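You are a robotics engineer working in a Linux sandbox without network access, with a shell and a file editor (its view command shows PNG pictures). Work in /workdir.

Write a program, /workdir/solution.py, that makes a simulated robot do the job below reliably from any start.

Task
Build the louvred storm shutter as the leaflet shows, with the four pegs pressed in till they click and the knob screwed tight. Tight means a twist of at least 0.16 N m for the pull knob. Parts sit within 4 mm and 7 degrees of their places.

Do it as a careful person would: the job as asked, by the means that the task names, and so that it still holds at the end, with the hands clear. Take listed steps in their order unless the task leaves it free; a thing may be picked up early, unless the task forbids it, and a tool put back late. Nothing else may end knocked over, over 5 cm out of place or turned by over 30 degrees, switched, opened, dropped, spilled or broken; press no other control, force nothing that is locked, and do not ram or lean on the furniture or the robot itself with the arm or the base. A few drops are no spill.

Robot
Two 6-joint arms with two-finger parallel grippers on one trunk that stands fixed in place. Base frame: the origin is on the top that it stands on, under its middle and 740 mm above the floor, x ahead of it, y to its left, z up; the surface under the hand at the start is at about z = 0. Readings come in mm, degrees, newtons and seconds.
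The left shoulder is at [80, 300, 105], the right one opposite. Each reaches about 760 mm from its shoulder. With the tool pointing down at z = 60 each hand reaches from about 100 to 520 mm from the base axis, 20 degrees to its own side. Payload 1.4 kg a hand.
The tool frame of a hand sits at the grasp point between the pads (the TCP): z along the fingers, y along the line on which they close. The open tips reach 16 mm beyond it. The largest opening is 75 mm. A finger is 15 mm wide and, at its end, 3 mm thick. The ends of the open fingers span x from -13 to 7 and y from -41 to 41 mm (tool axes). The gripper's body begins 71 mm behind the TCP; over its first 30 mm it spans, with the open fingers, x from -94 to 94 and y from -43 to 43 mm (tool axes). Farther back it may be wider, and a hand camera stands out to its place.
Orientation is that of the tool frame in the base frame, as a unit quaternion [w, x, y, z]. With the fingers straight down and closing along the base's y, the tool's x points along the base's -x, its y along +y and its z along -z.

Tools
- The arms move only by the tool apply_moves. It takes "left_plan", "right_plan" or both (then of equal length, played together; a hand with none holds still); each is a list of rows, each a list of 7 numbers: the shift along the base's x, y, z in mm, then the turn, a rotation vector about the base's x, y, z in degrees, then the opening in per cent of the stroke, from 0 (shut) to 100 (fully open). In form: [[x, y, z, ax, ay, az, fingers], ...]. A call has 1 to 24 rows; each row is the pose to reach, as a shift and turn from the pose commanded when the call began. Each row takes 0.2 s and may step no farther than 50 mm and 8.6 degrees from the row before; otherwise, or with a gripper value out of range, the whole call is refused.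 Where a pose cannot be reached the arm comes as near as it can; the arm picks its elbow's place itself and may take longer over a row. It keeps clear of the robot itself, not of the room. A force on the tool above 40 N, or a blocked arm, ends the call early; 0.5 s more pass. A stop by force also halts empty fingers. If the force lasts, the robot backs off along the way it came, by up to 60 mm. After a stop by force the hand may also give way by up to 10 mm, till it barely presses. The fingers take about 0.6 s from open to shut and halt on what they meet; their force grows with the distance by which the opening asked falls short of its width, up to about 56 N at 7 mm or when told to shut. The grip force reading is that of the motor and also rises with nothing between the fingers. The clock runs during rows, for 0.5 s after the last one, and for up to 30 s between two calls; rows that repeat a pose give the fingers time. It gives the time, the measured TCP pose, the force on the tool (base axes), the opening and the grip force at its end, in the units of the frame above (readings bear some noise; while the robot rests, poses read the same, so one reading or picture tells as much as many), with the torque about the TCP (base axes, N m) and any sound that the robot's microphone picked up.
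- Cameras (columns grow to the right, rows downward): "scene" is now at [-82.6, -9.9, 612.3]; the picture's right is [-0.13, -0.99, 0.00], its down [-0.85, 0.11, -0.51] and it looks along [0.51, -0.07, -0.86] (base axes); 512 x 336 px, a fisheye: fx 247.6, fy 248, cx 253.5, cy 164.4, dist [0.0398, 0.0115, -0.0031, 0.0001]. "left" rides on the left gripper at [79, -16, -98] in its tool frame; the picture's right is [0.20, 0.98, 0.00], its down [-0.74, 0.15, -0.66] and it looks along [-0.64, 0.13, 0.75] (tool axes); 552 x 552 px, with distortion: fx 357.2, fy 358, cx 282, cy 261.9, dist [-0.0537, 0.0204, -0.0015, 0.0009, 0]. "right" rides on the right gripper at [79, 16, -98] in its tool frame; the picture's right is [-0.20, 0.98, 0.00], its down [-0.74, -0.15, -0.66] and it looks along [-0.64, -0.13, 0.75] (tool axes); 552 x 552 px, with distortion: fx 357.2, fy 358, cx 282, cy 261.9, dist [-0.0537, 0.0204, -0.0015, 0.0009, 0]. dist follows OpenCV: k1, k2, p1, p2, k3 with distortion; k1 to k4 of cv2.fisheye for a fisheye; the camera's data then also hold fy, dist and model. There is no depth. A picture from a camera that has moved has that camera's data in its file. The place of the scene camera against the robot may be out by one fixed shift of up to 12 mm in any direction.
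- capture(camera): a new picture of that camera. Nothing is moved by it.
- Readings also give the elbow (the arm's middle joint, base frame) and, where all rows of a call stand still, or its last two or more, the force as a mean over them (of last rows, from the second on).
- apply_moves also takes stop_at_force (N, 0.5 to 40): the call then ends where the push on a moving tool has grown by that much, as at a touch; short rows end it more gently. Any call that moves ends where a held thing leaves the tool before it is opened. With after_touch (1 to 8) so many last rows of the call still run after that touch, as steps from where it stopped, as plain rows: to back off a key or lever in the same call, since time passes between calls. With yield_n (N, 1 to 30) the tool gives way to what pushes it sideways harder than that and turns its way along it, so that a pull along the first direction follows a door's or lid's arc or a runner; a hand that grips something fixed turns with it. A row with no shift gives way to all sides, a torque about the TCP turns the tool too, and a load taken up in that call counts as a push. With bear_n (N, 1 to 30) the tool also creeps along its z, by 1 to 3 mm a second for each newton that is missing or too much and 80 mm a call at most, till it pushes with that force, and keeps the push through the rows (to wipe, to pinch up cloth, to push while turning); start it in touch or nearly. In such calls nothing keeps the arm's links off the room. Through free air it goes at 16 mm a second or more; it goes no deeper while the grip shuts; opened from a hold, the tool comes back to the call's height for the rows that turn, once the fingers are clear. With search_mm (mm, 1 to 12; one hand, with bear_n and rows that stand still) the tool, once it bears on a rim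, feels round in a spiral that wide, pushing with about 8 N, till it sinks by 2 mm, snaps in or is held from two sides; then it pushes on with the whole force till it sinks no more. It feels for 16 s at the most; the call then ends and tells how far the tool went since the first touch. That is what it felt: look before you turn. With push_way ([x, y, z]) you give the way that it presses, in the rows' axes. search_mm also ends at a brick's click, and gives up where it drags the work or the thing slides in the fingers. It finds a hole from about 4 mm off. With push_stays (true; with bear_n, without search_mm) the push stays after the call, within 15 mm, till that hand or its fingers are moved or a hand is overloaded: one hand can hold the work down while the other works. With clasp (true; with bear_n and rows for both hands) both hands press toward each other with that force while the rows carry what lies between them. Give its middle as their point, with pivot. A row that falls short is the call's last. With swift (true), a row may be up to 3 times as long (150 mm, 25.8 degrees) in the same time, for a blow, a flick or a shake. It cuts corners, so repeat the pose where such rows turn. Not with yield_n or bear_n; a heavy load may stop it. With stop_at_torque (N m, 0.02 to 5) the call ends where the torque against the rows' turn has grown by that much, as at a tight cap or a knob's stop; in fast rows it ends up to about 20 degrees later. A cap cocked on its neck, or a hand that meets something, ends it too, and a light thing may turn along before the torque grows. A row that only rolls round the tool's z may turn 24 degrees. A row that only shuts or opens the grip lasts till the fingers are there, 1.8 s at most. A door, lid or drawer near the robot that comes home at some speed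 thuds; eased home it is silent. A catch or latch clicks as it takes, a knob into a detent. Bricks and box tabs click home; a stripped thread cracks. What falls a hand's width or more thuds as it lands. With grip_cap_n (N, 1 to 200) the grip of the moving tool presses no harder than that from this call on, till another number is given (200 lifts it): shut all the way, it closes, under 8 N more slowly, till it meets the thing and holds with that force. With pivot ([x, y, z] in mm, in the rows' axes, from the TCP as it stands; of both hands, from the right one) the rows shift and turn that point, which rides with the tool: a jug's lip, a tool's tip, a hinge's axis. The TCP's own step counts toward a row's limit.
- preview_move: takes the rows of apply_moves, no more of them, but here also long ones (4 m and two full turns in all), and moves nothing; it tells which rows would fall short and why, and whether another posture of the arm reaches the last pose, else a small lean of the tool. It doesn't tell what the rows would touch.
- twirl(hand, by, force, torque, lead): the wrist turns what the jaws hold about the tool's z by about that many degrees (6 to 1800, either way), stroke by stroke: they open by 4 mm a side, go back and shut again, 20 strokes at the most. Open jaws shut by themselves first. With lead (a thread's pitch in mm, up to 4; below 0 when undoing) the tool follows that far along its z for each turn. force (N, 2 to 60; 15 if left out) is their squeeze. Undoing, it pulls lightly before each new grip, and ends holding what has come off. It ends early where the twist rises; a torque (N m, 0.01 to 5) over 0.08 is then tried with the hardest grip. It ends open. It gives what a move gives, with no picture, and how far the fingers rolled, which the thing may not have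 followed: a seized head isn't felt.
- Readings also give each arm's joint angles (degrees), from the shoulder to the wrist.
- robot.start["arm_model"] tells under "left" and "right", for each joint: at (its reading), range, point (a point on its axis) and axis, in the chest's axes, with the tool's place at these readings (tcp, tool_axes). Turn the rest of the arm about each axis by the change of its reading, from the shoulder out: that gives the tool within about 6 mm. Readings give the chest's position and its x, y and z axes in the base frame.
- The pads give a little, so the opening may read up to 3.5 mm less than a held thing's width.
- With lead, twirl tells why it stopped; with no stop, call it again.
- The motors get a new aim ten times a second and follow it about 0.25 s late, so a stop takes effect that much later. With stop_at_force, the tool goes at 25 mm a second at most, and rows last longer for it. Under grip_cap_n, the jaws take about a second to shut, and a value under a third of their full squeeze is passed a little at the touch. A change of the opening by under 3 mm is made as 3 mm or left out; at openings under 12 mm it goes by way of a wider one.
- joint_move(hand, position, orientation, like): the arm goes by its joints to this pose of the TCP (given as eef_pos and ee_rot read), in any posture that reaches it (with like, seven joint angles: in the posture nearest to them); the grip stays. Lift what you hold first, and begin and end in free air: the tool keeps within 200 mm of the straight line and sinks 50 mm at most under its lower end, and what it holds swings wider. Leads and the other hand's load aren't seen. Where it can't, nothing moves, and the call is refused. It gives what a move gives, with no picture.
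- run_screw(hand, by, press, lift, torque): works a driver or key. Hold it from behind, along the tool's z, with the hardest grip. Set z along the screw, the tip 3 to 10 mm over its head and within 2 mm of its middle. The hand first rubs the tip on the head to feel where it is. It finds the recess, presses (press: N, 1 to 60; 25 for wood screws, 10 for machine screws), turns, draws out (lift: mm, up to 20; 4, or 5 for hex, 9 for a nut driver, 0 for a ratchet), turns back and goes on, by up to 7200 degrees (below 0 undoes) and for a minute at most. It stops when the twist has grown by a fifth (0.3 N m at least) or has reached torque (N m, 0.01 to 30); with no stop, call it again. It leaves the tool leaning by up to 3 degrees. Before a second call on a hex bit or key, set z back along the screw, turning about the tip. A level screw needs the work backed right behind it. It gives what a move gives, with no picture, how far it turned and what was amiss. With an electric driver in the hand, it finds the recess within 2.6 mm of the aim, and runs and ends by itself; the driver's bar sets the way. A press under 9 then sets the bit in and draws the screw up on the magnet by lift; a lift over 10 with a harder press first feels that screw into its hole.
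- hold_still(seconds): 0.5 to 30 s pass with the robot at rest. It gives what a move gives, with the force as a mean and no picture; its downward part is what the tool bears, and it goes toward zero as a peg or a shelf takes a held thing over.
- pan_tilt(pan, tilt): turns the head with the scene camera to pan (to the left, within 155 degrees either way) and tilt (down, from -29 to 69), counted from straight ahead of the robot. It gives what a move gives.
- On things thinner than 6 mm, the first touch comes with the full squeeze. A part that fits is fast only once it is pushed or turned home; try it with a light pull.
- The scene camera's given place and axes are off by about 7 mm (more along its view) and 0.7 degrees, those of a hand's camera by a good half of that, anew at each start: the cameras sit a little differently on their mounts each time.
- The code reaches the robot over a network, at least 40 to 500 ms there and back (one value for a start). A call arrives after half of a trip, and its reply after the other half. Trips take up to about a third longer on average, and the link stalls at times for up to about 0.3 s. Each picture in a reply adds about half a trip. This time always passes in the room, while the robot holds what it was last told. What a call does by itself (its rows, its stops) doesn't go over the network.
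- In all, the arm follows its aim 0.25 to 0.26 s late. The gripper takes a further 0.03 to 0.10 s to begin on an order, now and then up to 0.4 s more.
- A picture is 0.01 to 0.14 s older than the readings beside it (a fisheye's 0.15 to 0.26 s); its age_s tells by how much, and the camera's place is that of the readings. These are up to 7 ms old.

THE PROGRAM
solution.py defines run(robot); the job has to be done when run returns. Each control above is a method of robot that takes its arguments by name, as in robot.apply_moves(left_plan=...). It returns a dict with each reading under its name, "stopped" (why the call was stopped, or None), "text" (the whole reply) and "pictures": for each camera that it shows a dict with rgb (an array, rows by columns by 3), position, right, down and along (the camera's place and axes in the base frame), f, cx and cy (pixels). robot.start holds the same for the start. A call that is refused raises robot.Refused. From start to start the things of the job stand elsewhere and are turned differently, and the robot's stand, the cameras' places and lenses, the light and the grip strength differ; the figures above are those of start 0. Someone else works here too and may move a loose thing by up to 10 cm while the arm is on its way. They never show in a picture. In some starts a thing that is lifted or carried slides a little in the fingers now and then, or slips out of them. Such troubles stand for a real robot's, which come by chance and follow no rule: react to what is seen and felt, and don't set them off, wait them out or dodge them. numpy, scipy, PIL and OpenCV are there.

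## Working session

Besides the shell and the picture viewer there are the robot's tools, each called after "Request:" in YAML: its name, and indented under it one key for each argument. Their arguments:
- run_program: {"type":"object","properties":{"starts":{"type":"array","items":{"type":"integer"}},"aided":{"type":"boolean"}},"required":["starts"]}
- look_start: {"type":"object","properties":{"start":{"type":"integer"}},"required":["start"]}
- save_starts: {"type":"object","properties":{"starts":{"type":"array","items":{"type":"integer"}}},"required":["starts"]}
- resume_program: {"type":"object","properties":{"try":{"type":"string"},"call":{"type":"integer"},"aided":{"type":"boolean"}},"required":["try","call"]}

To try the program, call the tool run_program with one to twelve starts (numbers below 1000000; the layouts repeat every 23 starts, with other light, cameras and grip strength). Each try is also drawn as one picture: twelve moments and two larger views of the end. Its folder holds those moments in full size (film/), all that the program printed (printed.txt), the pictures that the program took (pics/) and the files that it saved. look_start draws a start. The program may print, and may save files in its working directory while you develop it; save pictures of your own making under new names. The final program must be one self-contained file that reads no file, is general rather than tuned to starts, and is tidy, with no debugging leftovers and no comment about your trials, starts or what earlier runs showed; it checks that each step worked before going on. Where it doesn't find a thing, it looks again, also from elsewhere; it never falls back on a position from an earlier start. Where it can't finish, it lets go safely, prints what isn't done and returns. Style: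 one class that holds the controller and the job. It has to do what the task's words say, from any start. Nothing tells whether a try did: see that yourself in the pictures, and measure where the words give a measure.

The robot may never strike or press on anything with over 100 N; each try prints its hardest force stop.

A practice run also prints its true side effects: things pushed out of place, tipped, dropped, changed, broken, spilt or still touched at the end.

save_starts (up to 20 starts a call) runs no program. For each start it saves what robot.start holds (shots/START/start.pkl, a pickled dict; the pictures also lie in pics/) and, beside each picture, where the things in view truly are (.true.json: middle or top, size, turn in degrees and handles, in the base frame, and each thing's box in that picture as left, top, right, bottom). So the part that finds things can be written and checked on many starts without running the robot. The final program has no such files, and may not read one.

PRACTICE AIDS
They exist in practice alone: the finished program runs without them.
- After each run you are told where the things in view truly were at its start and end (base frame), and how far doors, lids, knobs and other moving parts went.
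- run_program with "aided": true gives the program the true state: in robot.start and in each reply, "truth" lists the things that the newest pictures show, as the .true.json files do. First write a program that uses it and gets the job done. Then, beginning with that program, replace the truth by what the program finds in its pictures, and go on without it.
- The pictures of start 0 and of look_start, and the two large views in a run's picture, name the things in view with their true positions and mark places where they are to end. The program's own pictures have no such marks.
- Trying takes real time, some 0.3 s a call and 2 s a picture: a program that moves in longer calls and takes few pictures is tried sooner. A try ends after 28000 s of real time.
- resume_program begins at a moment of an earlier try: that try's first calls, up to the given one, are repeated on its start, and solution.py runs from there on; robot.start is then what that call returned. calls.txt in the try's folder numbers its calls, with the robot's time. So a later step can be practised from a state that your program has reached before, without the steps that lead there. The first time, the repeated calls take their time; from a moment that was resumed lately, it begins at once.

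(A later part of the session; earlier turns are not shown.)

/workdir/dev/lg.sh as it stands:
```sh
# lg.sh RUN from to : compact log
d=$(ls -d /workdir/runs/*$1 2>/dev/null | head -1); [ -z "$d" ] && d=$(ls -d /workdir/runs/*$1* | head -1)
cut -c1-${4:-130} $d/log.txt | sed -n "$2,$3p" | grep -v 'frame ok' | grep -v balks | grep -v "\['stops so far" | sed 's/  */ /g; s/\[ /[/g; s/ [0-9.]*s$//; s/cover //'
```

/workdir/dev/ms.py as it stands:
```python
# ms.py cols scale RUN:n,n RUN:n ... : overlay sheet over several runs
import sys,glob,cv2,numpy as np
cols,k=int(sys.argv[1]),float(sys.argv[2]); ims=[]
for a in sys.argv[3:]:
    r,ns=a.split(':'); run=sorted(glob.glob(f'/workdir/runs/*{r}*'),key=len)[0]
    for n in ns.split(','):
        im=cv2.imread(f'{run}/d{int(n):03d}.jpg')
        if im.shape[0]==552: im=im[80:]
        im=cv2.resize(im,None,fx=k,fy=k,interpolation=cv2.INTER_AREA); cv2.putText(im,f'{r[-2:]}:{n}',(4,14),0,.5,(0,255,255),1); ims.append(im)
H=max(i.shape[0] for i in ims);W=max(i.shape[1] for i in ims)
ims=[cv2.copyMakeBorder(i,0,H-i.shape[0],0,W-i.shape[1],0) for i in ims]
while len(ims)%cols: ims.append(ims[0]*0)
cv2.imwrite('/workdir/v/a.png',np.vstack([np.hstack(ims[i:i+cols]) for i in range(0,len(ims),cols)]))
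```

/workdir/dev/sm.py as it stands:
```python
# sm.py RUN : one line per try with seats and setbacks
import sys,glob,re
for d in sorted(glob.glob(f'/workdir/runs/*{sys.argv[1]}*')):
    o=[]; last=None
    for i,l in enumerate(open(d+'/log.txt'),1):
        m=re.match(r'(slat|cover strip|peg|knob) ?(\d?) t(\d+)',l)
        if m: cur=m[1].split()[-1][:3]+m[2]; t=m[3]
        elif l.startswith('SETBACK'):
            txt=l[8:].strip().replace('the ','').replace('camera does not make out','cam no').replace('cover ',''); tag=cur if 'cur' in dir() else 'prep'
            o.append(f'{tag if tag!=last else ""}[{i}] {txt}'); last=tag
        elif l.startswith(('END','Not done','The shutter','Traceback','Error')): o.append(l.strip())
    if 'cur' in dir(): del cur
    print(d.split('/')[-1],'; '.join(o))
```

Request:
run_program:
  starts: [84,85,86,87,88,89,90,91,94,96,97,100]

```text
start 84: the program ran to its end; ended at 2036 s after 1345 calls; force stops 0; side effects: none; picture: runs/041_start84/film.png
truly, at the start (base frame, mm): louvre slat middle [284.0, 224.0, 29.0], turned -110.0 degrees; louvre slat middle [274.0, 195.0, 29.0], turned -110.0 degrees; louvre slat middle [263.0, 166.0, 29.0], turned -110.0 degrees; louvre slat middle [252.0, 137.0, 29.0], turned -110.0 degrees; louvre slat middle [241.0, 108.0, 29.0], turned -110.0 degrees; louvre slat middle [231.0, 79.0, 29.0], turned -110.0 degrees; louvre slat middle [220.0, 50.0, 29.0], turned -110.0 degrees; cover strip middle [143.0, -438.0, 17.0], turned 4.0 degrees; cover strip middle [288.0, -512.0, 20.0], turned 0.0 degrees; shutter peg middle [93.0, -503.0, 8.0], turned -123.0 degrees; shutter peg middle [523.0, -481.0, 8.0], turned 16.0 degrees; shutter peg middle [191.0, -700.0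, 8.0], turned 175.0 degrees; shutter peg middle [439.0, -434.0, 8.0], turned 29.0 degrees; leaflet middle [538.0, -179.0, 133.0], turned -91.0 degrees; shutter frame middle [263.0, -210.0, 30.0], turned -90.0 degrees; slat holder middle [252.0, 137.0, 11.0], turned -110.0 degrees
truly, at the end (base frame, mm): louvre slat middle [263.0, -312.0, 23.0], turned -90.0 degrees; louvre slat middle [262.0, -278.0, 23.0], turned -90.0 degrees; louvre slat middle [264.0, -244.0, 23.0], turned -90.0 degrees; louvre slat middle [262.0, -210.0, 23.0], turned -90.0 degrees; louvre slat middle [264.0, -176.0, 23.0], turned 90.0 degrees; louvre slat middle [265.0, -142.0, 23.0], turned 90.0 degrees; louvre slat middle [264.0, -108.0, 23.0], turned -90.0 degrees; cover strip middle [175.0, -210.0, 48.0], turned -90.0 degrees; cover strip middle [353.0, -211.0, 48.0], turned 90.0 degrees; shutter peg middle [173.0, -346.0, 48.0], turned 85.0 degrees; pull knob middle [264.0, -51.0, 64.0], turned 26.0 degrees
ll404
cover strip 2 t734 call453
SETBACK the cover strip is not in its seat
cover strip 2 t814 call526
peg 1 t876 call566
peg 2 t1043 call679
peg 3 t1148 call762
SETBACK no hand can bring a peg to its seat
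peg 3 t1186 call775
peg 4 t1298 call909
knob t1621 call1178
The shutter is built.
END t 2035.7

start 85: the program ran to its end; ended at 1904 s after 1221 calls; force stops 0; side effects: none; picture: runs/041_start85/film.png
truly, at the start (base frame, mm): louvre slat middle [369.0, 521.0, 29.0], turned -114.0 degrees; louvre slat middle [356.0, 492.0, 29.0], turned -114.0 degrees; louvre slat middle [344.0, 464.0, 29.0], turned -114.0 degrees; louvre slat middle [331.0, 436.0, 29.0], turned -114.0 degrees; louvre slat middle [318.0, 407.0, 29.0], turned -114.0 degrees; louvre slat middle [306.0, 379.0, 29.0], turned -114.0 degrees; louvre slat middle [293.0, 351.0, 29.0], turned -114.0 degrees; cover strip middle [286.0, -169.0, 20.0], turned -3.0 degrees; cover strip middle [283.0, -223.0, 20.0], turned -3.0 degrees; shutter peg middle [261.0, -411.0, 8.0], turned 129.0 degrees; shutter peg middle [495.0, -276.0, 8.0], turned -51.0 degrees; shutter peg middle [432.0, -320.0, 8.0], turned -15.0 degrees; shutter peg middle [468.0, -95.0, 8.0], turned 154.0 degrees; pull knob middle [487.0, -390.0, 14.0], turned 19.0 degrees; peg block middle [293.0, -295.0, 11.0], turned -90.0 degrees; bead rest middle [285.0, -196.0, 7.0], turned -93.0 degrees
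truly, at the end (base frame, mm): louvre slat middle [312.0, -12.0, 23.0], turned -90.0 degrees; louvre slat middle [312.0, 22.0, 23.0], turned -90.0 degrees; louvre slat middle [312.0, 56.0, 23.0], turned -90.0 degrees; louvre slat middle [313.0, 90.0, 23.0], turned -90.0 degrees; louvre slat middle [314.0, 124.0, 23.0], turned -90.0 degrees; louvre slat middle [315.0, 158.0, 23.0], turned -90.0 degrees; louvre slat middle [315.0, 192.0, 23.0], turned -90.0 degrees; cover strip middle [402.0, 89.0, 48.0], turned 90.0 degrees; cover strip middle [225.0, 90.0, 48.0], turned 90.0 degrees; shutter peg middle [403.0, 225.0, 48.0], turned -133.0 degrees; shutter peg middle [226.0, 226.0, 48.0], turned -28.0 degrees; pull knob middle [314.0, 248.0, 64.0], turned 9.0 degrees
8
slat 5 t335 call202
slat 6 t417 call258
slat 7 t498 call316
cover strip 1 t602 call381
cover strip 2 t694 call434
peg 1 t747 call474
peg 2 t990 call630
peg 3 t1081 call692
peg 4 t1233 call849
SETBACK the peg has not clicked
peg 4 t1371 call959
knob t1434 call1004
The shutter is built.
END t 1904.3

start 86: the program ran to its end; ended at 970 s after 342 calls; force stops 0; side effects: none; picture: runs/041_start86/film.png
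truly, at the start (base frame, mm): louvre slat middle [354.0, 288.0, 29.0], turned -54.0 degrees; louvre slat middle [372.0, 263.0, 29.0], turned -54.0 degrees; louvre slat middle [390.0, 238.0, 29.0], turned -54.0 degrees; louvre slat middle [408.0, 212.0, 29.0], turned -54.0 degrees; louvre slat middle [426.0, 187.0, 29.0], turned -54.0 degrees; louvre slat middle [444.0, 162.0, 29.0], turned -54.0 degrees; louvre slat middle [462.0, 137.0, 29.0], turned -54.0 degrees; cover strip middle [294.0, -398.0, 20.0], turned -5.0 degrees; cover strip middle [259.0, -468.0, 20.0], turned 177.0 degrees; shutter peg middle [112.0, -525.0, 8.0], turned 63.0 degrees; shutter peg middle [444.0, -478.0, 8.0], turned -174.0 degrees; shutter peg middle [476.0, -556.0, 8.0], turned -41.0 degrees; shutter peg middle [467.0, -242.0, 8.0], turned -28.0 degrees; pull knob middle [312.0, -655.0, 14.0], turned 90.0 degrees; slat holder middle [408.0, 212.0, 11.0], turned -54.0 degrees; shutter frame middle [313.0, -160.0, 30.0], turned -90.0 degrees
truly, at the end (base frame, mm): louvre slat middle [329.0, 324.0, 3.0], turned -4.0 degrees; louvre slat middle [377.0, 256.0, 29.0], turned -56.0 degrees; louvre slat middle [394.0, 230.0, 29.0], turned -56.0 degrees; louvre slat middle [390.0, 80.0, 27.0], turned -60.0 degrees; louvre slat middle [313.0, -92.0, 23.0], turned -90.0 degrees; louvre slat middle [313.0, -126.0, 23.0], turned -90.0 degrees; louvre slat middle [312.0, -58.0, 23.0], turned -90.0 degrees; cover strip middle [294.0, -398.0, 20.0], turned -5.0 degrees; cover strip middle [259.0, -468.0, 20.0], turned 177.0 degrees; shutter peg middle [444.0, -478.0, 8.0], turned -174.0 degrees; shutter peg middle [476.0, -556.0, 8.0], turned -41.0 degrees; pull knob middle [312.0,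 -655.0, 14.0], turned 90.0 degrees
 to its seat
slat 4 t918 call328
SETBACK no hand can bring a slat to its seat
slat 4 t946 call332
SETBACK no hand can bring a slat to its seat
Not done, as no hand can bring a slat to its seat: slat 4, slat 5, slat 6, slat 7, cover strip 1, cover strip 2, peg 1, peg 2, peg 3, peg 4, knob
END t 970.1

start 87: the program ran to its end; ended at 2006 s after 1405 calls; force stops 0; side effects: none; picture: runs/041_start87/film.png
truly, at the start (base frame, mm): louvre slat middle [215.0, 189.0, 29.0], turned -90.0 degrees; louvre slat middle [215.0, 158.0, 29.0], turned -90.0 degrees; louvre slat middle [215.0, 127.0, 29.0], turned -90.0 degrees; louvre slat middle [215.0, 96.0, 29.0], turned -90.0 degrees; louvre slat middle [215.0, 65.0, 29.0], turned -90.0 degrees; louvre slat middle [215.0, 34.0, 29.0], turned -90.0 degrees; louvre slat middle [215.0, 3.0, 29.0], turned -90.0 degrees; cover strip middle [320.0, -477.0, 14.0], turned 179.0 degrees; cover strip middle [590.0, -597.0, 6.0], turned 84.0 degrees; shutter peg middle [184.0, -574.0, 8.0], turned 123.0 degrees; shutter peg middle [227.0, -736.0, 8.0], turned 34.0 degrees; shutter peg middle [484.0, -425.0, 8.0], turned 58.0 degrees; pull knob middle [51.0, -536.0, 14.0], turned 81.0 degrees; shutter frame middle [313.0, -260.0, 30.0], turned -90.0 degrees; bead rest middle [360.0, -536.0, 7.0], turned -85.0 degrees; slat holder middle [215.0, 96.0, 11.0], turned -90.0 degrees
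truly, at the end (base frame, mm): louvre slat middle [313.0, -361.0, 23.0], turned -90.0 degrees; louvre slat middle [314.0, -327.0, 23.0], turned -90.0 degrees; louvre slat middle [313.0, -293.0, 23.0], turned -90.0 degrees; louvre slat middle [314.0, -259.0, 23.0], turned -90.0 degrees; louvre slat middle [314.0, -225.0, 23.0], turned -90.0 degrees; louvre slat middle [314.0, -191.0, 23.0], turned -90.0 degrees; louvre slat middle [313.0, -157.0, 23.0], turned -90.0 degrees; cover strip middle [402.0, -260.0, 48.0], turned -90.0 degrees; cover strip middle [232.0, -260.0, 48.0], turned 93.0 degrees; shutter peg middle [224.0, -395.0, 48.0], turned 134.0 degrees; shutter peg middle [224.0, -123.0, 48.0], turned 147.0 degrees; pull knob middle [313.0, -100.0, 64.0], turned 84.0 degrees

slat 6 t719 call470
slat 7 t803 call525
cover strip 1 t902 call594
cover strip 2 t964 call628
peg 1 t1070 call692
peg 2 t1188 call777
peg 3 t1278 call835
SETBACK something is in the way of the right hand
peg 3 t1346 call947
peg 4 t1454 call1050
knob t1635 call1263
The shutter is built.
END t 2005.9

start 88: the program ran to its end; ended at 1920 s after 1476 calls; force stops 0; side effects: none; picture: runs/041_start88/film.png
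truly, at the start (base frame, mm): louvre slat middle [159.0, 156.0, 29.0], turned -78.0 degrees; louvre slat middle [166.0, 125.0, 29.0], turned -78.0 degrees; louvre slat middle [172.0, 95.0, 29.0], turned -78.0 degrees; louvre slat middle [178.0, 65.0, 29.0], turned -78.0 degrees; louvre slat middle [185.0, 34.0, 29.0], turned -78.0 degrees; louvre slat middle [191.0, 4.0, 29.0], turned -78.0 degrees; louvre slat middle [198.0, -26.0, 29.0], turned -78.0 degrees; cover strip middle [297.0, -502.0, 20.0], turned 173.0 degrees; cover strip middle [338.0, -562.0, 20.0], turned 0.0 degrees; shutter peg middle [81.0, -633.0, 8.0], turned -47.0 degrees; shutter peg middle [150.0, -575.0, 8.0], turned -136.0 degrees; shutter peg middle [484.0, -629.0, 8.0], turned -73.0 degrees; shutter peg middle [468.0, -424.0, 8.0], turned -47.0 degrees; pull knob middle [538.0, -596.0, 14.0], turned -79.0 degrees; peg block middle [293.0, -645.0, 11.0], turned -90.0 degrees; bead rest middle [338.0, -535.0, 7.0], turned -90.0 degrees
truly, at the end (base frame, mm): louvre slat middle [315.0, -361.0, 23.0], turned 90.0 degrees; louvre slat middle [313.0, -327.0, 23.0], turned 90.0 degrees; louvre slat middle [315.0, -293.0, 23.0], turned -90.0 degrees; louvre slat middle [313.0, -259.0, 23.0], turned 90.0 degrees; louvre slat middle [315.0, -225.0, 23.0], turned 90.0 degrees; louvre slat middle [315.0, -191.0, 23.0], turned -90.0 degrees; louvre slat middle [312.0, -157.0, 23.0], turned -90.0 degrees; cover strip middle [402.0, -259.0, 48.0], turned -90.0 degrees; cover strip middle [225.0, -260.0, 48.0], turned 90.0 degrees; shutter peg middle [403.0, -123.0, 48.0], turned 144.0 degrees; shutter peg middle [225.0, -396.0, 48.0], turned -138.0 degrees; pull knob middle [314.0, -101.0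, 64.0], turned -140.0 degrees
3
slat 5 t406 call254
slat 6 t470 call306
slat 7 t564 call382
cover strip 1 t662 call462
cover strip 2 t742 call498
peg 1 t792 call537
peg 2 t910 call613
SETBACK the peg has not clicked
peg 2 t1076 call728
peg 3 t1104 call751
peg 4 t1255 call926
knob t1431 call1140
The shutter is built.
END t 1919.6

start 89: the program ran to its end; ended at 2348 s after 1498 calls; force stops 0; side effects: none; picture: runs/041_start89/film.png
truly, at the start (base frame, mm): louvre slat middle [209.0, 464.0, 29.0], turned -67.0 degrees; louvre slat middle [221.0, 435.0, 29.0], turned -67.0 degrees; louvre slat middle [233.0, 407.0, 29.0], turned -67.0 degrees; louvre slat middle [245.0, 378.0, 29.0], turned -67.0 degrees; louvre slat middle [257.0, 349.0, 29.0], turned -67.0 degrees; louvre slat middle [269.0, 321.0, 29.0], turned -67.0 degrees; louvre slat middle [281.0, 292.0, 29.0], turned -67.0 degrees; cover strip middle [271.0, -211.0, 20.0], turned -3.0 degrees; cover strip middle [269.0, -265.0, 20.0], turned -3.0 degrees; shutter peg middle [274.0, -417.0, 8.0], turned -62.0 degrees; shutter peg middle [145.0, -93.0, 8.0], turned -105.0 degrees; shutter peg middle [103.0, -433.0, 8.0], turned -162.0 degrees; peg block middle [293.0, -345.0, 11.0], turned -90.0 degrees; bead rest middle [270.0, -238.0, 7.0], turned -93.0 degrees; slat holder middle [245.0, 378.0, 11.0], turned -67.0 degrees; shutter frame middle [313.0, 40.0, 30.0], turned -90.0 degrees
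truly, at the end (base frame, mm): louvre slat middle [313.0, -62.0, 23.0], turned -90.0 degrees; louvre slat middle [313.0, -28.0, 23.0], turned -90.0 degrees; louvre slat middle [315.0, 6.0, 23.0], turned -90.0 degrees; louvre slat middle [315.0, 40.0, 23.0], turned -90.0 degrees; louvre slat middle [313.0, 74.0, 23.0], turned -90.0 degrees; louvre slat middle [313.0, 108.0, 23.0], turned -90.0 degrees; louvre slat middle [314.0, 142.0, 23.0], turned -90.0 degrees; cover strip middle [402.0, 39.0, 48.0], turned 90.0 degrees; cover strip middle [225.0, 39.0, 48.0], turned 90.0 degrees; shutter peg middle [225.0, 175.0, 48.0], turned 30.0 degrees; shutter peg middle [403.0, 175.0, 48.0], turned -150.0 degrees; pull knob middle [314.0, 198.0, 64.0], turned 15.0 degrees
 hand
slat 7 t768 call457
SETBACK the right camera does not make out the slat in the hand
slat 7 t786 call468
cover strip 1 t930 call565
cover strip 2 t1079 call617
peg 1 t1140 call658
peg 2 t1352 call768
peg 3 t1510 call917
peg 4 t1716 call1076
knob t1909 call1316
The shutter is built.
END t 2348.3

start 90: the program ran to its end; ended at 2078 s after 1272 calls; force stops 0; side effects: none; picture: runs/041_start90/film.png
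truly, at the start (base frame, mm): louvre slat middle [256.0, 147.0, 29.0], turned -129.0 degrees; louvre slat middle [237.0, 123.0, 29.0], turned -129.0 degrees; louvre slat middle [217.0, 99.0, 29.0], turned -129.0 degrees; louvre slat middle [198.0, 75.0, 29.0], turned -129.0 degrees; louvre slat middle [178.0, 51.0, 29.0], turned -129.0 degrees; louvre slat middle [159.0, 27.0, 29.0], turned -129.0 degrees; louvre slat middle [139.0, 3.0, 29.0], turned -129.0 degrees; cover strip middle [433.0, -571.0, 20.0], turned -179.0 degrees; cover strip middle [236.0, -772.0, 6.0], turned -151.0 degrees; shutter peg middle [119.0, -571.0, 8.0], turned -125.0 degrees; shutter peg middle [446.0, -665.0, 8.0], turned -137.0 degrees; pull knob middle [538.0, -427.0, 14.0], turned -160.0 degrees; peg block middle [293.0, -645.0, 11.0], turned -90.0 degrees; bead rest middle [338.0, -535.0, 7.0], turned -89.0 degrees; slat holder middle [198.0, 75.0, 11.0], turned -129.0 degrees; paint tin middle [738.0, 290.0, 53.0], turned -80.0 degrees
truly, at the end (base frame, mm): louvre slat middle [314.0, -361.0, 23.0], turned -90.0 degrees; louvre slat middle [312.0, -327.0, 23.0], turned -90.0 degrees; louvre slat middle [312.0, -293.0, 23.0], turned -90.0 degrees; louvre slat middle [315.0, -259.0, 23.0], turned 90.0 degrees; louvre slat middle [314.0, -225.0, 23.0], turned 90.0 degrees; louvre slat middle [313.0, -191.0, 23.0], turned 90.0 degrees; louvre slat middle [313.0, -157.0, 23.0], turned 90.0 degrees; cover strip middle [403.0, -259.0, 48.0], turned -90.0 degrees; cover strip middle [225.0, -259.0, 48.0], turned 90.0 degrees; shutter peg middle [225.0, -395.0, 48.0], turned 117.0 degrees; shutter peg middle [225.0, -123.0, 48.0], turned 178.0 degrees; pull knob middle [314.0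, -100.0, 64.0], turned 160.0 degrees
2 t168 call78
slat 3 t243 call113
slat 4 t309 call148
slat 5 t379 call184
slat 6 t483 call239
slat 7 t585 call294
cover strip 1 t700 call358
cover strip 2 t792 call395
peg 1 t869 call439
peg 2 t1011 call518
peg 3 t1134 call593
peg 4 t1338 call773
knob t1537 call969
The shutter is built.
END t 2077.4

start 91: the program ran to its end; ended at 2679 s after 1788 calls; force stops 0; side effects: none; picture: runs/041_start91/film.png
truly, at the start (base frame, mm): louvre slat middle [347.0, 382.0, 29.0], turned -65.0 degrees; louvre slat middle [360.0, 354.0, 29.0], turned -65.0 degrees; louvre slat middle [373.0, 325.0, 29.0], turned -65.0 degrees; louvre slat middle [386.0, 297.0, 29.0], turned -65.0 degrees; louvre slat middle [399.0, 269.0, 29.0], turned -65.0 degrees; louvre slat middle [412.0, 241.0, 29.0], turned -65.0 degrees; louvre slat middle [425.0, 213.0, 29.0], turned -65.0 degrees; cover strip middle [298.0, -281.0, 18.0], turned 173.0 degrees; cover strip middle [338.0, -362.0, 20.0], turned 0.0 degrees; shutter peg middle [424.0, -569.0, 8.0], turned -175.0 degrees; shutter peg middle [555.0, -390.0, 8.0], turned -141.0 degrees; pull knob middle [614.0, -411.0, 14.0], turned -43.0 degrees; slat holder middle [386.0, 297.0, 11.0], turned -65.0 degrees; peg block middle [293.0, -445.0, 11.0], turned -90.0 degrees; bead rest middle [338.0, -335.0, 7.0], turned -90.0 degrees; shutter frame middle [313.0, -60.0, 30.0], turned -90.0 degrees
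truly, at the end (base frame, mm): louvre slat middle [315.0, -162.0, 23.0], turned -90.0 degrees; louvre slat middle [315.0, -128.0, 23.0], turned -90.0 degrees; louvre slat middle [312.0, -94.0, 23.0], turned -90.0 degrees; louvre slat middle [312.0, -60.0, 23.0], turned -90.0 degrees; louvre slat middle [314.0, -26.0, 23.0], turned 90.0 degrees; louvre slat middle [313.0, 8.0, 23.0], turned -90.0 degrees; louvre slat middle [314.0, 42.0, 23.0], turned -90.0 degrees; cover strip middle [225.0, -61.0, 48.0], turned -90.0 degrees; cover strip middle [402.0, -61.0, 48.0], turned 90.0 degrees; shutter peg middle [402.0, 76.0, 48.0], turned -150.0 degrees; shutter peg middle [225.0, 75.0, 49.0], turned -43.0 degrees; pull knob middle [313.0, 98.0, 64.0], turned -54.0 degrees
 6 t964 call484
slat 7 t1050 call543
cover strip 1 t1153 call612
cover strip 2 t1249 call655
peg 1 t1337 call727
peg 2 t1540 call861
peg 3 t1863 call1136
peg 4 t2033 call1322
SETBACK something is in the way of the right hand
peg 4 t2107 call1446
knob t2257 call1618
The shutter is built.
END t 2678.6

start 94: the program ran to its end; ended at 1829 s after 1295 calls; force stops 0; side effects: none; picture: runs/041_start94/film.png
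truly, at the start (base frame, mm): louvre slat middle [342.0, 171.0, 29.0], turned -89.0 degrees; louvre slat middle [343.0, 140.0, 29.0], turned -89.0 degrees; louvre slat middle [344.0, 109.0, 29.0], turned -89.0 degrees; louvre slat middle [344.0, 78.0, 29.0], turned -89.0 degrees; louvre slat middle [345.0, 47.0, 29.0], turned -89.0 degrees; louvre slat middle [346.0, 16.0, 29.0], turned -89.0 degrees; louvre slat middle [347.0, -15.0, 29.0], turned -89.0 degrees; cover strip middle [225.0, -487.0, 19.0], turned 4.0 degrees; cover strip middle [372.0, -541.0, 20.0], turned 3.0 degrees; shutter peg middle [494.0, -449.0, 8.0], turned 87.0 degrees; shutter peg middle [75.0, -593.0, 8.0], turned -169.0 degrees; pull knob middle [494.0, -327.0, 14.0], turned 3.0 degrees; shutter frame middle [313.0, -260.0, 30.0], turned -90.0 degrees; slat holder middle [344.0, 78.0, 11.0], turned -89.0 degrees; bead rest middle [338.0, -535.0, 7.0], turned -90.0 degrees; leaflet middle [705.0, -276.0, 133.0], turned -101.0 degrees
truly, at the end (base frame, mm): louvre slat middle [313.0, -361.0, 23.0], turned -90.0 degrees; louvre slat middle [312.0, -327.0, 23.0], turned -90.0 degrees; louvre slat middle [314.0, -293.0, 23.0], turned -90.0 degrees; louvre slat middle [313.0, -259.0, 23.0], turned -90.0 degrees; louvre slat middle [314.0, -225.0, 23.0], turned -90.0 degrees; louvre slat middle [314.0, -191.0, 23.0], turned -90.0 degrees; louvre slat middle [313.0, -157.0, 23.0], turned -90.0 degrees; cover strip middle [402.0, -259.0, 48.0], turned 90.0 degrees; cover strip middle [225.0, -259.0, 48.0], turned 90.0 degrees; shutter peg middle [402.0, -124.0, 48.0], turned 164.0 degrees; pull knob middle [313.0, -101.0, 64.0], turned -173.0 degrees
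p 1 t616 call355
cover strip 2 t675 call386
peg 1 t723 call422
SETBACK something is in the way of the right hand
peg 1 t830 call571
peg 2 t946 call646
SETBACK the peg is not where it was
peg 2 t977 call697
peg 3 t1109 call802
peg 4 t1241 call991
knob t1439 call1146
The shutter is built.
END t 1829.2

start 96: the program ran to its end; ended at 1618 s after 1253 calls; force stops 0; side effects: none; picture: runs/041_start96/film.png
truly, at the start (base frame, mm): louvre slat middle [269.0, 191.0, 29.0], turned -74.0 degrees; louvre slat middle [278.0, 161.0, 29.0], turned -74.0 degrees; louvre slat middle [287.0, 132.0, 29.0], turned -74.0 degrees; louvre slat middle [296.0, 102.0, 29.0], turned -74.0 degrees; louvre slat middle [304.0, 72.0, 29.0], turned -74.0 degrees; louvre slat middle [313.0, 43.0, 29.0], turned -74.0 degrees; louvre slat middle [322.0, 13.0, 29.0], turned -74.0 degrees; cover strip middle [188.0, -491.0, 16.0], turned -5.0 degrees; cover strip middle [338.0, -562.0, 20.0], turned 0.0 degrees; shutter peg middle [412.0, -743.0, 8.0], turned -43.0 degrees; shutter peg middle [558.0, -669.0, 8.0], turned 18.0 degrees; shutter peg middle [154.0, -558.0, 8.0], turned 150.0 degrees; pull knob middle [555.0, -426.0, 14.0], turned -77.0 degrees; peg block middle [293.0, -645.0, 11.0], turned -90.0 degrees; bead rest middle [338.0, -535.0, 7.0], turned -90.0 degrees; slat holder middle [296.0, 102.0, 11.0], turned -74.0 degrees
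truly, at the end (base frame, mm): louvre slat middle [312.0, -361.0, 23.0], turned -90.0 degrees; louvre slat middle [314.0, -327.0, 23.0], turned -90.0 degrees; louvre slat middle [313.0, -293.0, 23.0], turned -90.0 degrees; louvre slat middle [312.0, -259.0, 23.0], turned 90.0 degrees; louvre slat middle [313.0, -225.0, 23.0], turned -90.0 degrees; louvre slat middle [314.0, -191.0, 23.0], turned -90.0 degrees; louvre slat middle [313.0, -157.0, 23.0], turned -90.0 degrees; cover strip middle [402.0, -259.0, 48.0], turned -90.0 degrees; cover strip middle [225.0, -259.0, 48.0], turned 90.0 degrees; shutter peg middle [225.0, -396.0, 48.0], turned 155.0 degrees; pull knob middle [313.0, -101.0, 64.0], turned -82.0 degrees
ETBACK the cover strip is not where it was
cover strip 1 t637 call401
cover strip 2 t674 call433
SETBACK the right hand missed the cover strip
cover strip 2 t699 call454
peg 1 t758 call497
peg 2 t878 call566
peg 3 t946 call614
peg 4 t1065 call808
knob t1199 call974
The shutter is built.
END t 1617.6

start 97: the program ran to its end; ended at 1767 s after 1432 calls; force stops 0; side effects: none; picture: runs/041_start97/film.png
truly, at the start (base frame, mm): louvre slat middle [273.0, 200.0, 29.0], turned -113.0 degrees; louvre slat middle [261.0, 171.0, 29.0], turned -113.0 degrees; louvre slat middle [249.0, 143.0, 29.0], turned -113.0 degrees; louvre slat middle [237.0, 114.0, 29.0], turned -113.0 degrees; louvre slat middle [225.0, 86.0, 29.0], turned -113.0 degrees; louvre slat middle [212.0, 57.0, 29.0], turned -113.0 degrees; louvre slat middle [200.0, 29.0, 29.0], turned -113.0 degrees; cover strip middle [339.0, -494.0, 20.0], turned -173.0 degrees; cover strip middle [376.0, -564.0, 20.0], turned 11.0 degrees; shutter peg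 middle [383.0, -742.0, 8.0], turned 171.0 degrees; shutter peg middle [42.0, -477.0, 8.0], turned -128.0 degrees; shutter peg middle [251.0, -757.0, 8.0], turned -162.0 degrees; shutter peg middle [54.0, -586.0, 8.0], turned -74.0 degrees; shutter frame middle [313.0, -260.0, 30.0], turned -90.0 degrees; leaflet middle [654.0, -377.0, 133.0], turned -84.0 degrees; slat holder middle [237.0, 114.0, 11.0], turned -113.0 degrees
truly, at the end (base frame, mm): louvre slat middle [313.0, -362.0, 23.0], turned -90.0 degrees; louvre slat middle [312.0, -328.0, 23.0], turned -90.0 degrees; louvre slat middle [314.0, -294.0, 23.0], turned -90.0 degrees; louvre slat middle [314.0, -260.0, 23.0], turned -90.0 degrees; louvre slat middle [314.0, -226.0, 23.0], turned -90.0 degrees; louvre slat middle [314.0, -192.0, 23.0], turned -90.0 degrees; louvre slat middle [314.0, -158.0, 23.0], turned -90.0 degrees; cover strip middle [403.0, -260.0, 48.0], turned -90.0 degrees; cover strip middle [225.0, -260.0, 48.0], turned 90.0 degrees; shutter peg middle [402.0, -397.0, 48.0], turned -136.0 degrees; pull knob middle [314.0, -101.0, 64.0], turned 50.0 degrees
2 t152 call75
slat 3 t208 call106
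slat 4 t293 call164
slat 5 t366 call214
slat 6 t443 call266
slat 7 t527 call322
cover strip 1 t622 call384
cover strip 2 t699 call424
peg 1 t748 call463
peg 2 t881 call558
peg 3 t1018 call711
peg 4 t1176 call909
knob t1349 call1068
The shutter is built.
END t 1766.5

start 100: the program ran to its end; ended at 1855 s after 1765 calls; force stops 0; side effects: none; picture: runs/041_start100/film.png
truly, at the start (base frame, mm): louvre slat middle [324.0, 557.0, 29.0], turned -88.0 degrees; louvre slat middle [325.0, 526.0, 29.0], turned -88.0 degrees; louvre slat middle [327.0, 495.0, 29.0], turned -88.0 degrees; louvre slat middle [328.0, 464.0, 29.0], turned -88.0 degrees; louvre slat middle [329.0, 433.0, 29.0], turned -88.0 degrees; louvre slat middle [330.0, 402.0, 29.0], turned -88.0 degrees; louvre slat middle [331.0, 371.0, 29.0], turned -88.0 degrees; cover strip middle [210.0, -72.0, 10.0], turned -5.0 degrees; cover strip middle [306.0, -161.0, 20.0], turned 3.0 degrees; shutter peg middle [508.0, -308.0, 8.0], turned -34.0 degrees; shutter peg middle [340.0, -269.0, 8.0], turned -99.0 degrees; shutter peg middle [186.0, -317.0, 8.0], turned -145.0 degrees; shutter peg middle [484.0, -115.0, 8.0], turned 77.0 degrees; pull knob middle [545.0, -146.0, 14.0], turned -29.0 degrees; peg block middle [271.0, -239.0, 11.0], turned -86.0 degrees; slat holder middle [328.0, 464.0, 11.0], turned -88.0 degrees
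truly, at the end (base frame, mm): louvre slat middle [315.0, 38.0, 23.0], turned -90.0 degrees; louvre slat middle [314.0, 72.0, 23.0], turned -90.0 degrees; louvre slat middle [313.0, 106.0, 23.0], turned -90.0 degrees; louvre slat middle [313.0, 141.0, 23.0], turned -90.0 degrees; louvre slat middle [314.0, 175.0, 23.0], turned -90.0 degrees; louvre slat middle [313.0, 208.0, 23.0], turned -90.0 degrees; louvre slat middle [314.0, 242.0, 23.0], turned -90.0 degrees; cover strip middle [225.0, 141.0, 48.0], turned 90.0 degrees; cover strip middle [403.0, 139.0, 48.0], turned 90.0 degrees; shutter peg middle [403.0, 276.0, 48.0], turned -119.0 degrees; shutter peg middle [225.0, 276.0, 48.0], turned -120.0 degrees; pull knob middle [314.0, 299.0, 64.0], turned -97.0 degrees
ll901
SETBACK the peg is not where it was
peg 4 t1199 call936
SETBACK something is in the way of the right hand
peg 4 t1229 call979
SETBACK the peg is not where it was
peg 4 t1245 call1003
SETBACK the peg is not where it was
peg 4 t1281 call1062
knob t1422 call1256
The shutter is built.
END t 1854.6
```

```bash
cd /workdir/dev; python sm.py 041 | cut -c1-420; n=$(grep -n '^peg 3' ../runs/041_start87/log.txt | head -1 | cut -d: -f1); m=$(grep -n '^knob' ../runs/041_start87/log.txt | head -1 | cut -d: -f1); sh lg.sh 041_start87 $n $m 120 | grep -v ' miss \|peg\* ok\|look_at\| press [0-9]'
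```

```text
041_start100 str1[218] left arm cannot reach; peg4[557] peg is not where it was; [565] something is in way of right hand; [578] peg is not where it was; [604] peg is not where it was; The shutter is built.; END t 1854.6
041_start84 str2[296] strip is not in its seat; peg3[449] no hand can bring a peg to its seat; The shutter is built.; END t 2035.7
041_start85 peg4[581] peg has not clicked; The shutter is built.; END t 1904.3
041_start86 sla2[51] right arm was stopped: stopped in row 9 (right hand): held thing left tool; commanded pose is now measured one; [60] no hand can bring a slat to its seat; sla4[123] slat is not where it was; [138] slat is not where it was; [145] slat is not where it was; [160] left hand missed slat; [174] slat is not where it was; [180] left hand missed slat; [188] slat is not where it was; [202] slat is not wher
041_start87 sla3[101] slat does not line up; [148] slat is not in its seat; [153] no hand can bring a slat to its seat; [158] no hand can bring a slat to its seat; [163] no hand can bring a slat to its seat; [168] no hand can bring a slat to its seat; [173] no hand can bring a slat to its seat; [199] slat is not where it was; peg3[542] something is in way of right hand; The shutter is built.; END t 2005.9
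041_start88 peg2[425] peg has not clicked; The shutter is built.; END t 1919.6
041_start89 sla7[211] right cam no slat in hand; [218] right cam no slat in hand; [225] right cam no slat in hand; The shutter is built.; END t 2348.3
041_start90 The shutter is built.; END t 2077.4
041_start91 sla2[63] slat is not in its seat; [154] slat does not go into its slots; peg4[724] something is in way of right hand; The shutter is built.; END t 2678.6
041_start94 str1[209] right hand missed strip; peg1[283] something is in way of right hand; peg2[342] peg is not where it was; The shutter is built.; END t 1829.2
041_start96 sla4[99] right arm was stopped: out of reach; str1[234] right arm was stopped: stopped in row 8 (right hand): held thing left tool; commanded pose is now measured one; [250] strip is not where it was; str2[278] right hand missed strip; The shutter is built.; END t 1617.6
041_start97 The shutter is built.; END t 1766.5
peg 3 t1278 call835
 #160 r strip ok n75 0.87/0.9 x1 d [-0.2 -0.1 0.1 0. -0. -0. ]
 offset before [1.45 0.85 -0. ]
 plan @[213. -755.]>R24>@[122. -704.]>R1>@[228. -136.] t1285
 #161 r peg ok n82 0.83/0.9 x1 d [-0.6 -0.8 1.1 -5.8 -3.5 -0.6]
 #162 r peg ok n80 0.82/0.9 x1 d [-0.4 1.5 -1.5 -0.6 -0.1 0. ]
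 plan @[202. -740.]>Rh>@[156. -580.]>R1>@[228. -136.] t1315
 #165 r peg ok n79 0.83/0.9 x1 d [0.9 -0.4 0.4 -7.6 1.4 0.2]
 plan @[159. -581.]>R1>@[228. -136.] t1329
 #166 r peg ok n71 0.81/0.9 x1 d [-0.4 0.4 0. 2.5 -0.8 0.7]
 #167 r peg ok n73 0.91/0.9 x1 d [-0. -0.7 0.1 -0.2 -0.1 0.1]
SETBACK something is in the way of the right hand
peg 3 t1346 call947
 #168 r strip ok n81 0.95/1.0 x1 d [0.2 -0.1 0. 0. -0. -0. ]
 offset before [1.63 0.75 -0. ]
 #169 r frame NO n15 0.94/1.0 x1 d [-0. 0.1 0. 0. 0. 0. ]
 forget peg [159. -581. 8.]
 #169 r peg ok n79 0.86/0.9 x1 d [0.6 0.1 0.1 0.3 -0.1 0.1]
 #169 r knob ok n41 0.98/1.0 x1 d [-0.1 8.1 -0.1 -0.5 1. -0.5]
 plan @[159. -580.]>R2>@[228. -136.] t1358
 #170 r peg ok n64 0.98/1.0 x1 d [0.5 -1.1 -0.2 4.3 -0.9 -0.3]
 #171 r peg ok n52 0.96/1.0 x1 d [0.7 0.8 -0.1 0.7 -0.4 0. ]
 plan @[140. -578.]>Rh>@[228. -136.] t1382
 #175 r strip ok n97 0.78/0.8 x2 d [-0.3 -0. 0.1 0. -0. -0. ]
 offset [1.42 0.73 -0. ]
 lowered [-0.1 1. 1.52 0.22 -0.23 0.23]
 lowered [0.39 0.67 1.33 0.2 -0.08 -0.04]
 in hole 8.0 [0.5 0.7 8.56 0.29 -0.6 -0.05]
 #179 r peg ok n34 0.74/0.8 x5 d [0.8 0.6 0.5 -0.9 -0.6 0.1]
 seated [0.75 0.62 10.48 -0.91 -0.59 0. ]
 press with right 2.057836384401778 9.999999999999975 [0. -3.88 -4.31 0.02 0.02 0.01]
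 #180 r peg ok n53 0.96/1.0 x1 d [-0.2 0.8 -0. 0.5 0.2 0.1]
 proud 10.484970957240108 [0.54 1.39 10.48 0.64 -0.72 -179.84]
 width 14.5
 TEXT 1447.3 ['heard: snap']
 #181 r peg ok n43 0.84/0.9 x1 d [0.2 0.2 0.4 0. 0. -0. ]
 seated [0.14 0.16 0.39 0.02 0.02 0. ]
peg 4 t1454 call1050
 #182 r strip ok n188 0.94/1.0 x1 d [-0.8 -0.3 0.2 -0. -0.2 0.5]
 offset before [0.61 0.43 -0. ]
 plan @[335. -744.]>R49>@[172. -586.]>R4>@[224. -408.] t1457
 #183 r peg ok n98 0.84/0.9 x1 d [0. -0.1 -0. 0.6 -1.9 -0.1]
 #184 r peg ok n109 0.90/0.9 x1 d [-0.5 -0.1 0.1 -0.1 -0. 0.3]
 plan @[329. -736.]>Rh>@[206. -572.]>R1>@[224. -408.] t1479
 #187 r peg ok n89 0.74/0.7 x7 d [-1.3 -1.1 -0. -1.2 -0.3 -1.3]
 plan @[204. -577.]>R0>@[224. -408.] t1496
 #188 r peg ok n61 0.70/0.8 x7 d [-2. -1.1 -0.1 -3.1 -3.3 -0.4]
 #189 r peg ok n72 0.85/0.8 x1 d [-1.1 -0.1 -0.3 0.2 -0.2 -0.4]
 plan @[212. -572.]>Rh>@[224. -408.] t1512
 #193 r strip ok n69 1.00/1.0 x1 d [-1. 0.5 -0.2 -0. -0.1 -0.1]
 offset [-0.56 0.88 -0. ]
 lowered [4.05 -1.05 9.42 -0.53 -1.36 0.3 ]
 lowered [0.09 -0.11 -0.39 0.09 -0.21 -0.22]
 lowered [2.36 -1.72 9.15 -1. -1.22 -0.24]
 lowered [0.16 0.65 0.28 -0.11 -0.41 0.26]
 lowered [4.63 0.06 9.1 -0.24 -1.42 0.34]
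 lowered [0.32 0.51 -0.31 0.08 -0.02 -0. ]
 lowered [4.3 -0.66 9.65 -0.15 -1.96 -0.21]
 lowered [1.38 0.14 0.47 0.03 -0.85 0.09]
 lowered [-0.09 0.42 0.52 -0.17 0.22 0.37]
 lowered [0.03 -0.85 2.4 -0.58 -0.28 -0.06]
 #206 r frame NO n80 0.54/0.5 x3 d [0.1 0. 0.2 -0. -0. 0. ]
 in hole 8.0 [0.09 -0.98 10.27 -0.67 -0.35 -0.06]
 #207 r peg ok n54 0.98/1.0 x1 d [0.3 -0.7 -0.2 -0.7 -0.4 0.3]
 seated [0.35 -0.7 9.83 -0.72 -0.38 0. ]
 press with right 2.214348637707876 9.999999999999975 [0. -2.93 -4.3 0.05 0.02 -0. ]
 #208 r peg NO n11 0.20/0.0 x2 d [0. 0.2 -0.1 -0. 0.1 -0. ]
 proud 9.833350159834396 [0.34 -0.7 9.83 -0.82 0.54 120.32]
 width 14.3
 TEXT 1618.1 ['heard: snap']
 #209 r peg ok n34 0.92/0.9 x1 d [-0.1 0.3 -2. 0. -0. -0. ]
 seated [-0.11 0.25 -1.97 0.03 -0.04 -0. ]
 survey [('?', [590.0, -222.0]), ('frame', [315.0, -273.0]), ('strip', [225.0, -271.0]), ('cover strip', [403.0, 
knob t1635 call1263
```

```bash
cd /workdir/dev; python ms.py 5 0.56 041_start87:193,195,197,199,201,203,205,206,207,209
```

```text
(no output)
```

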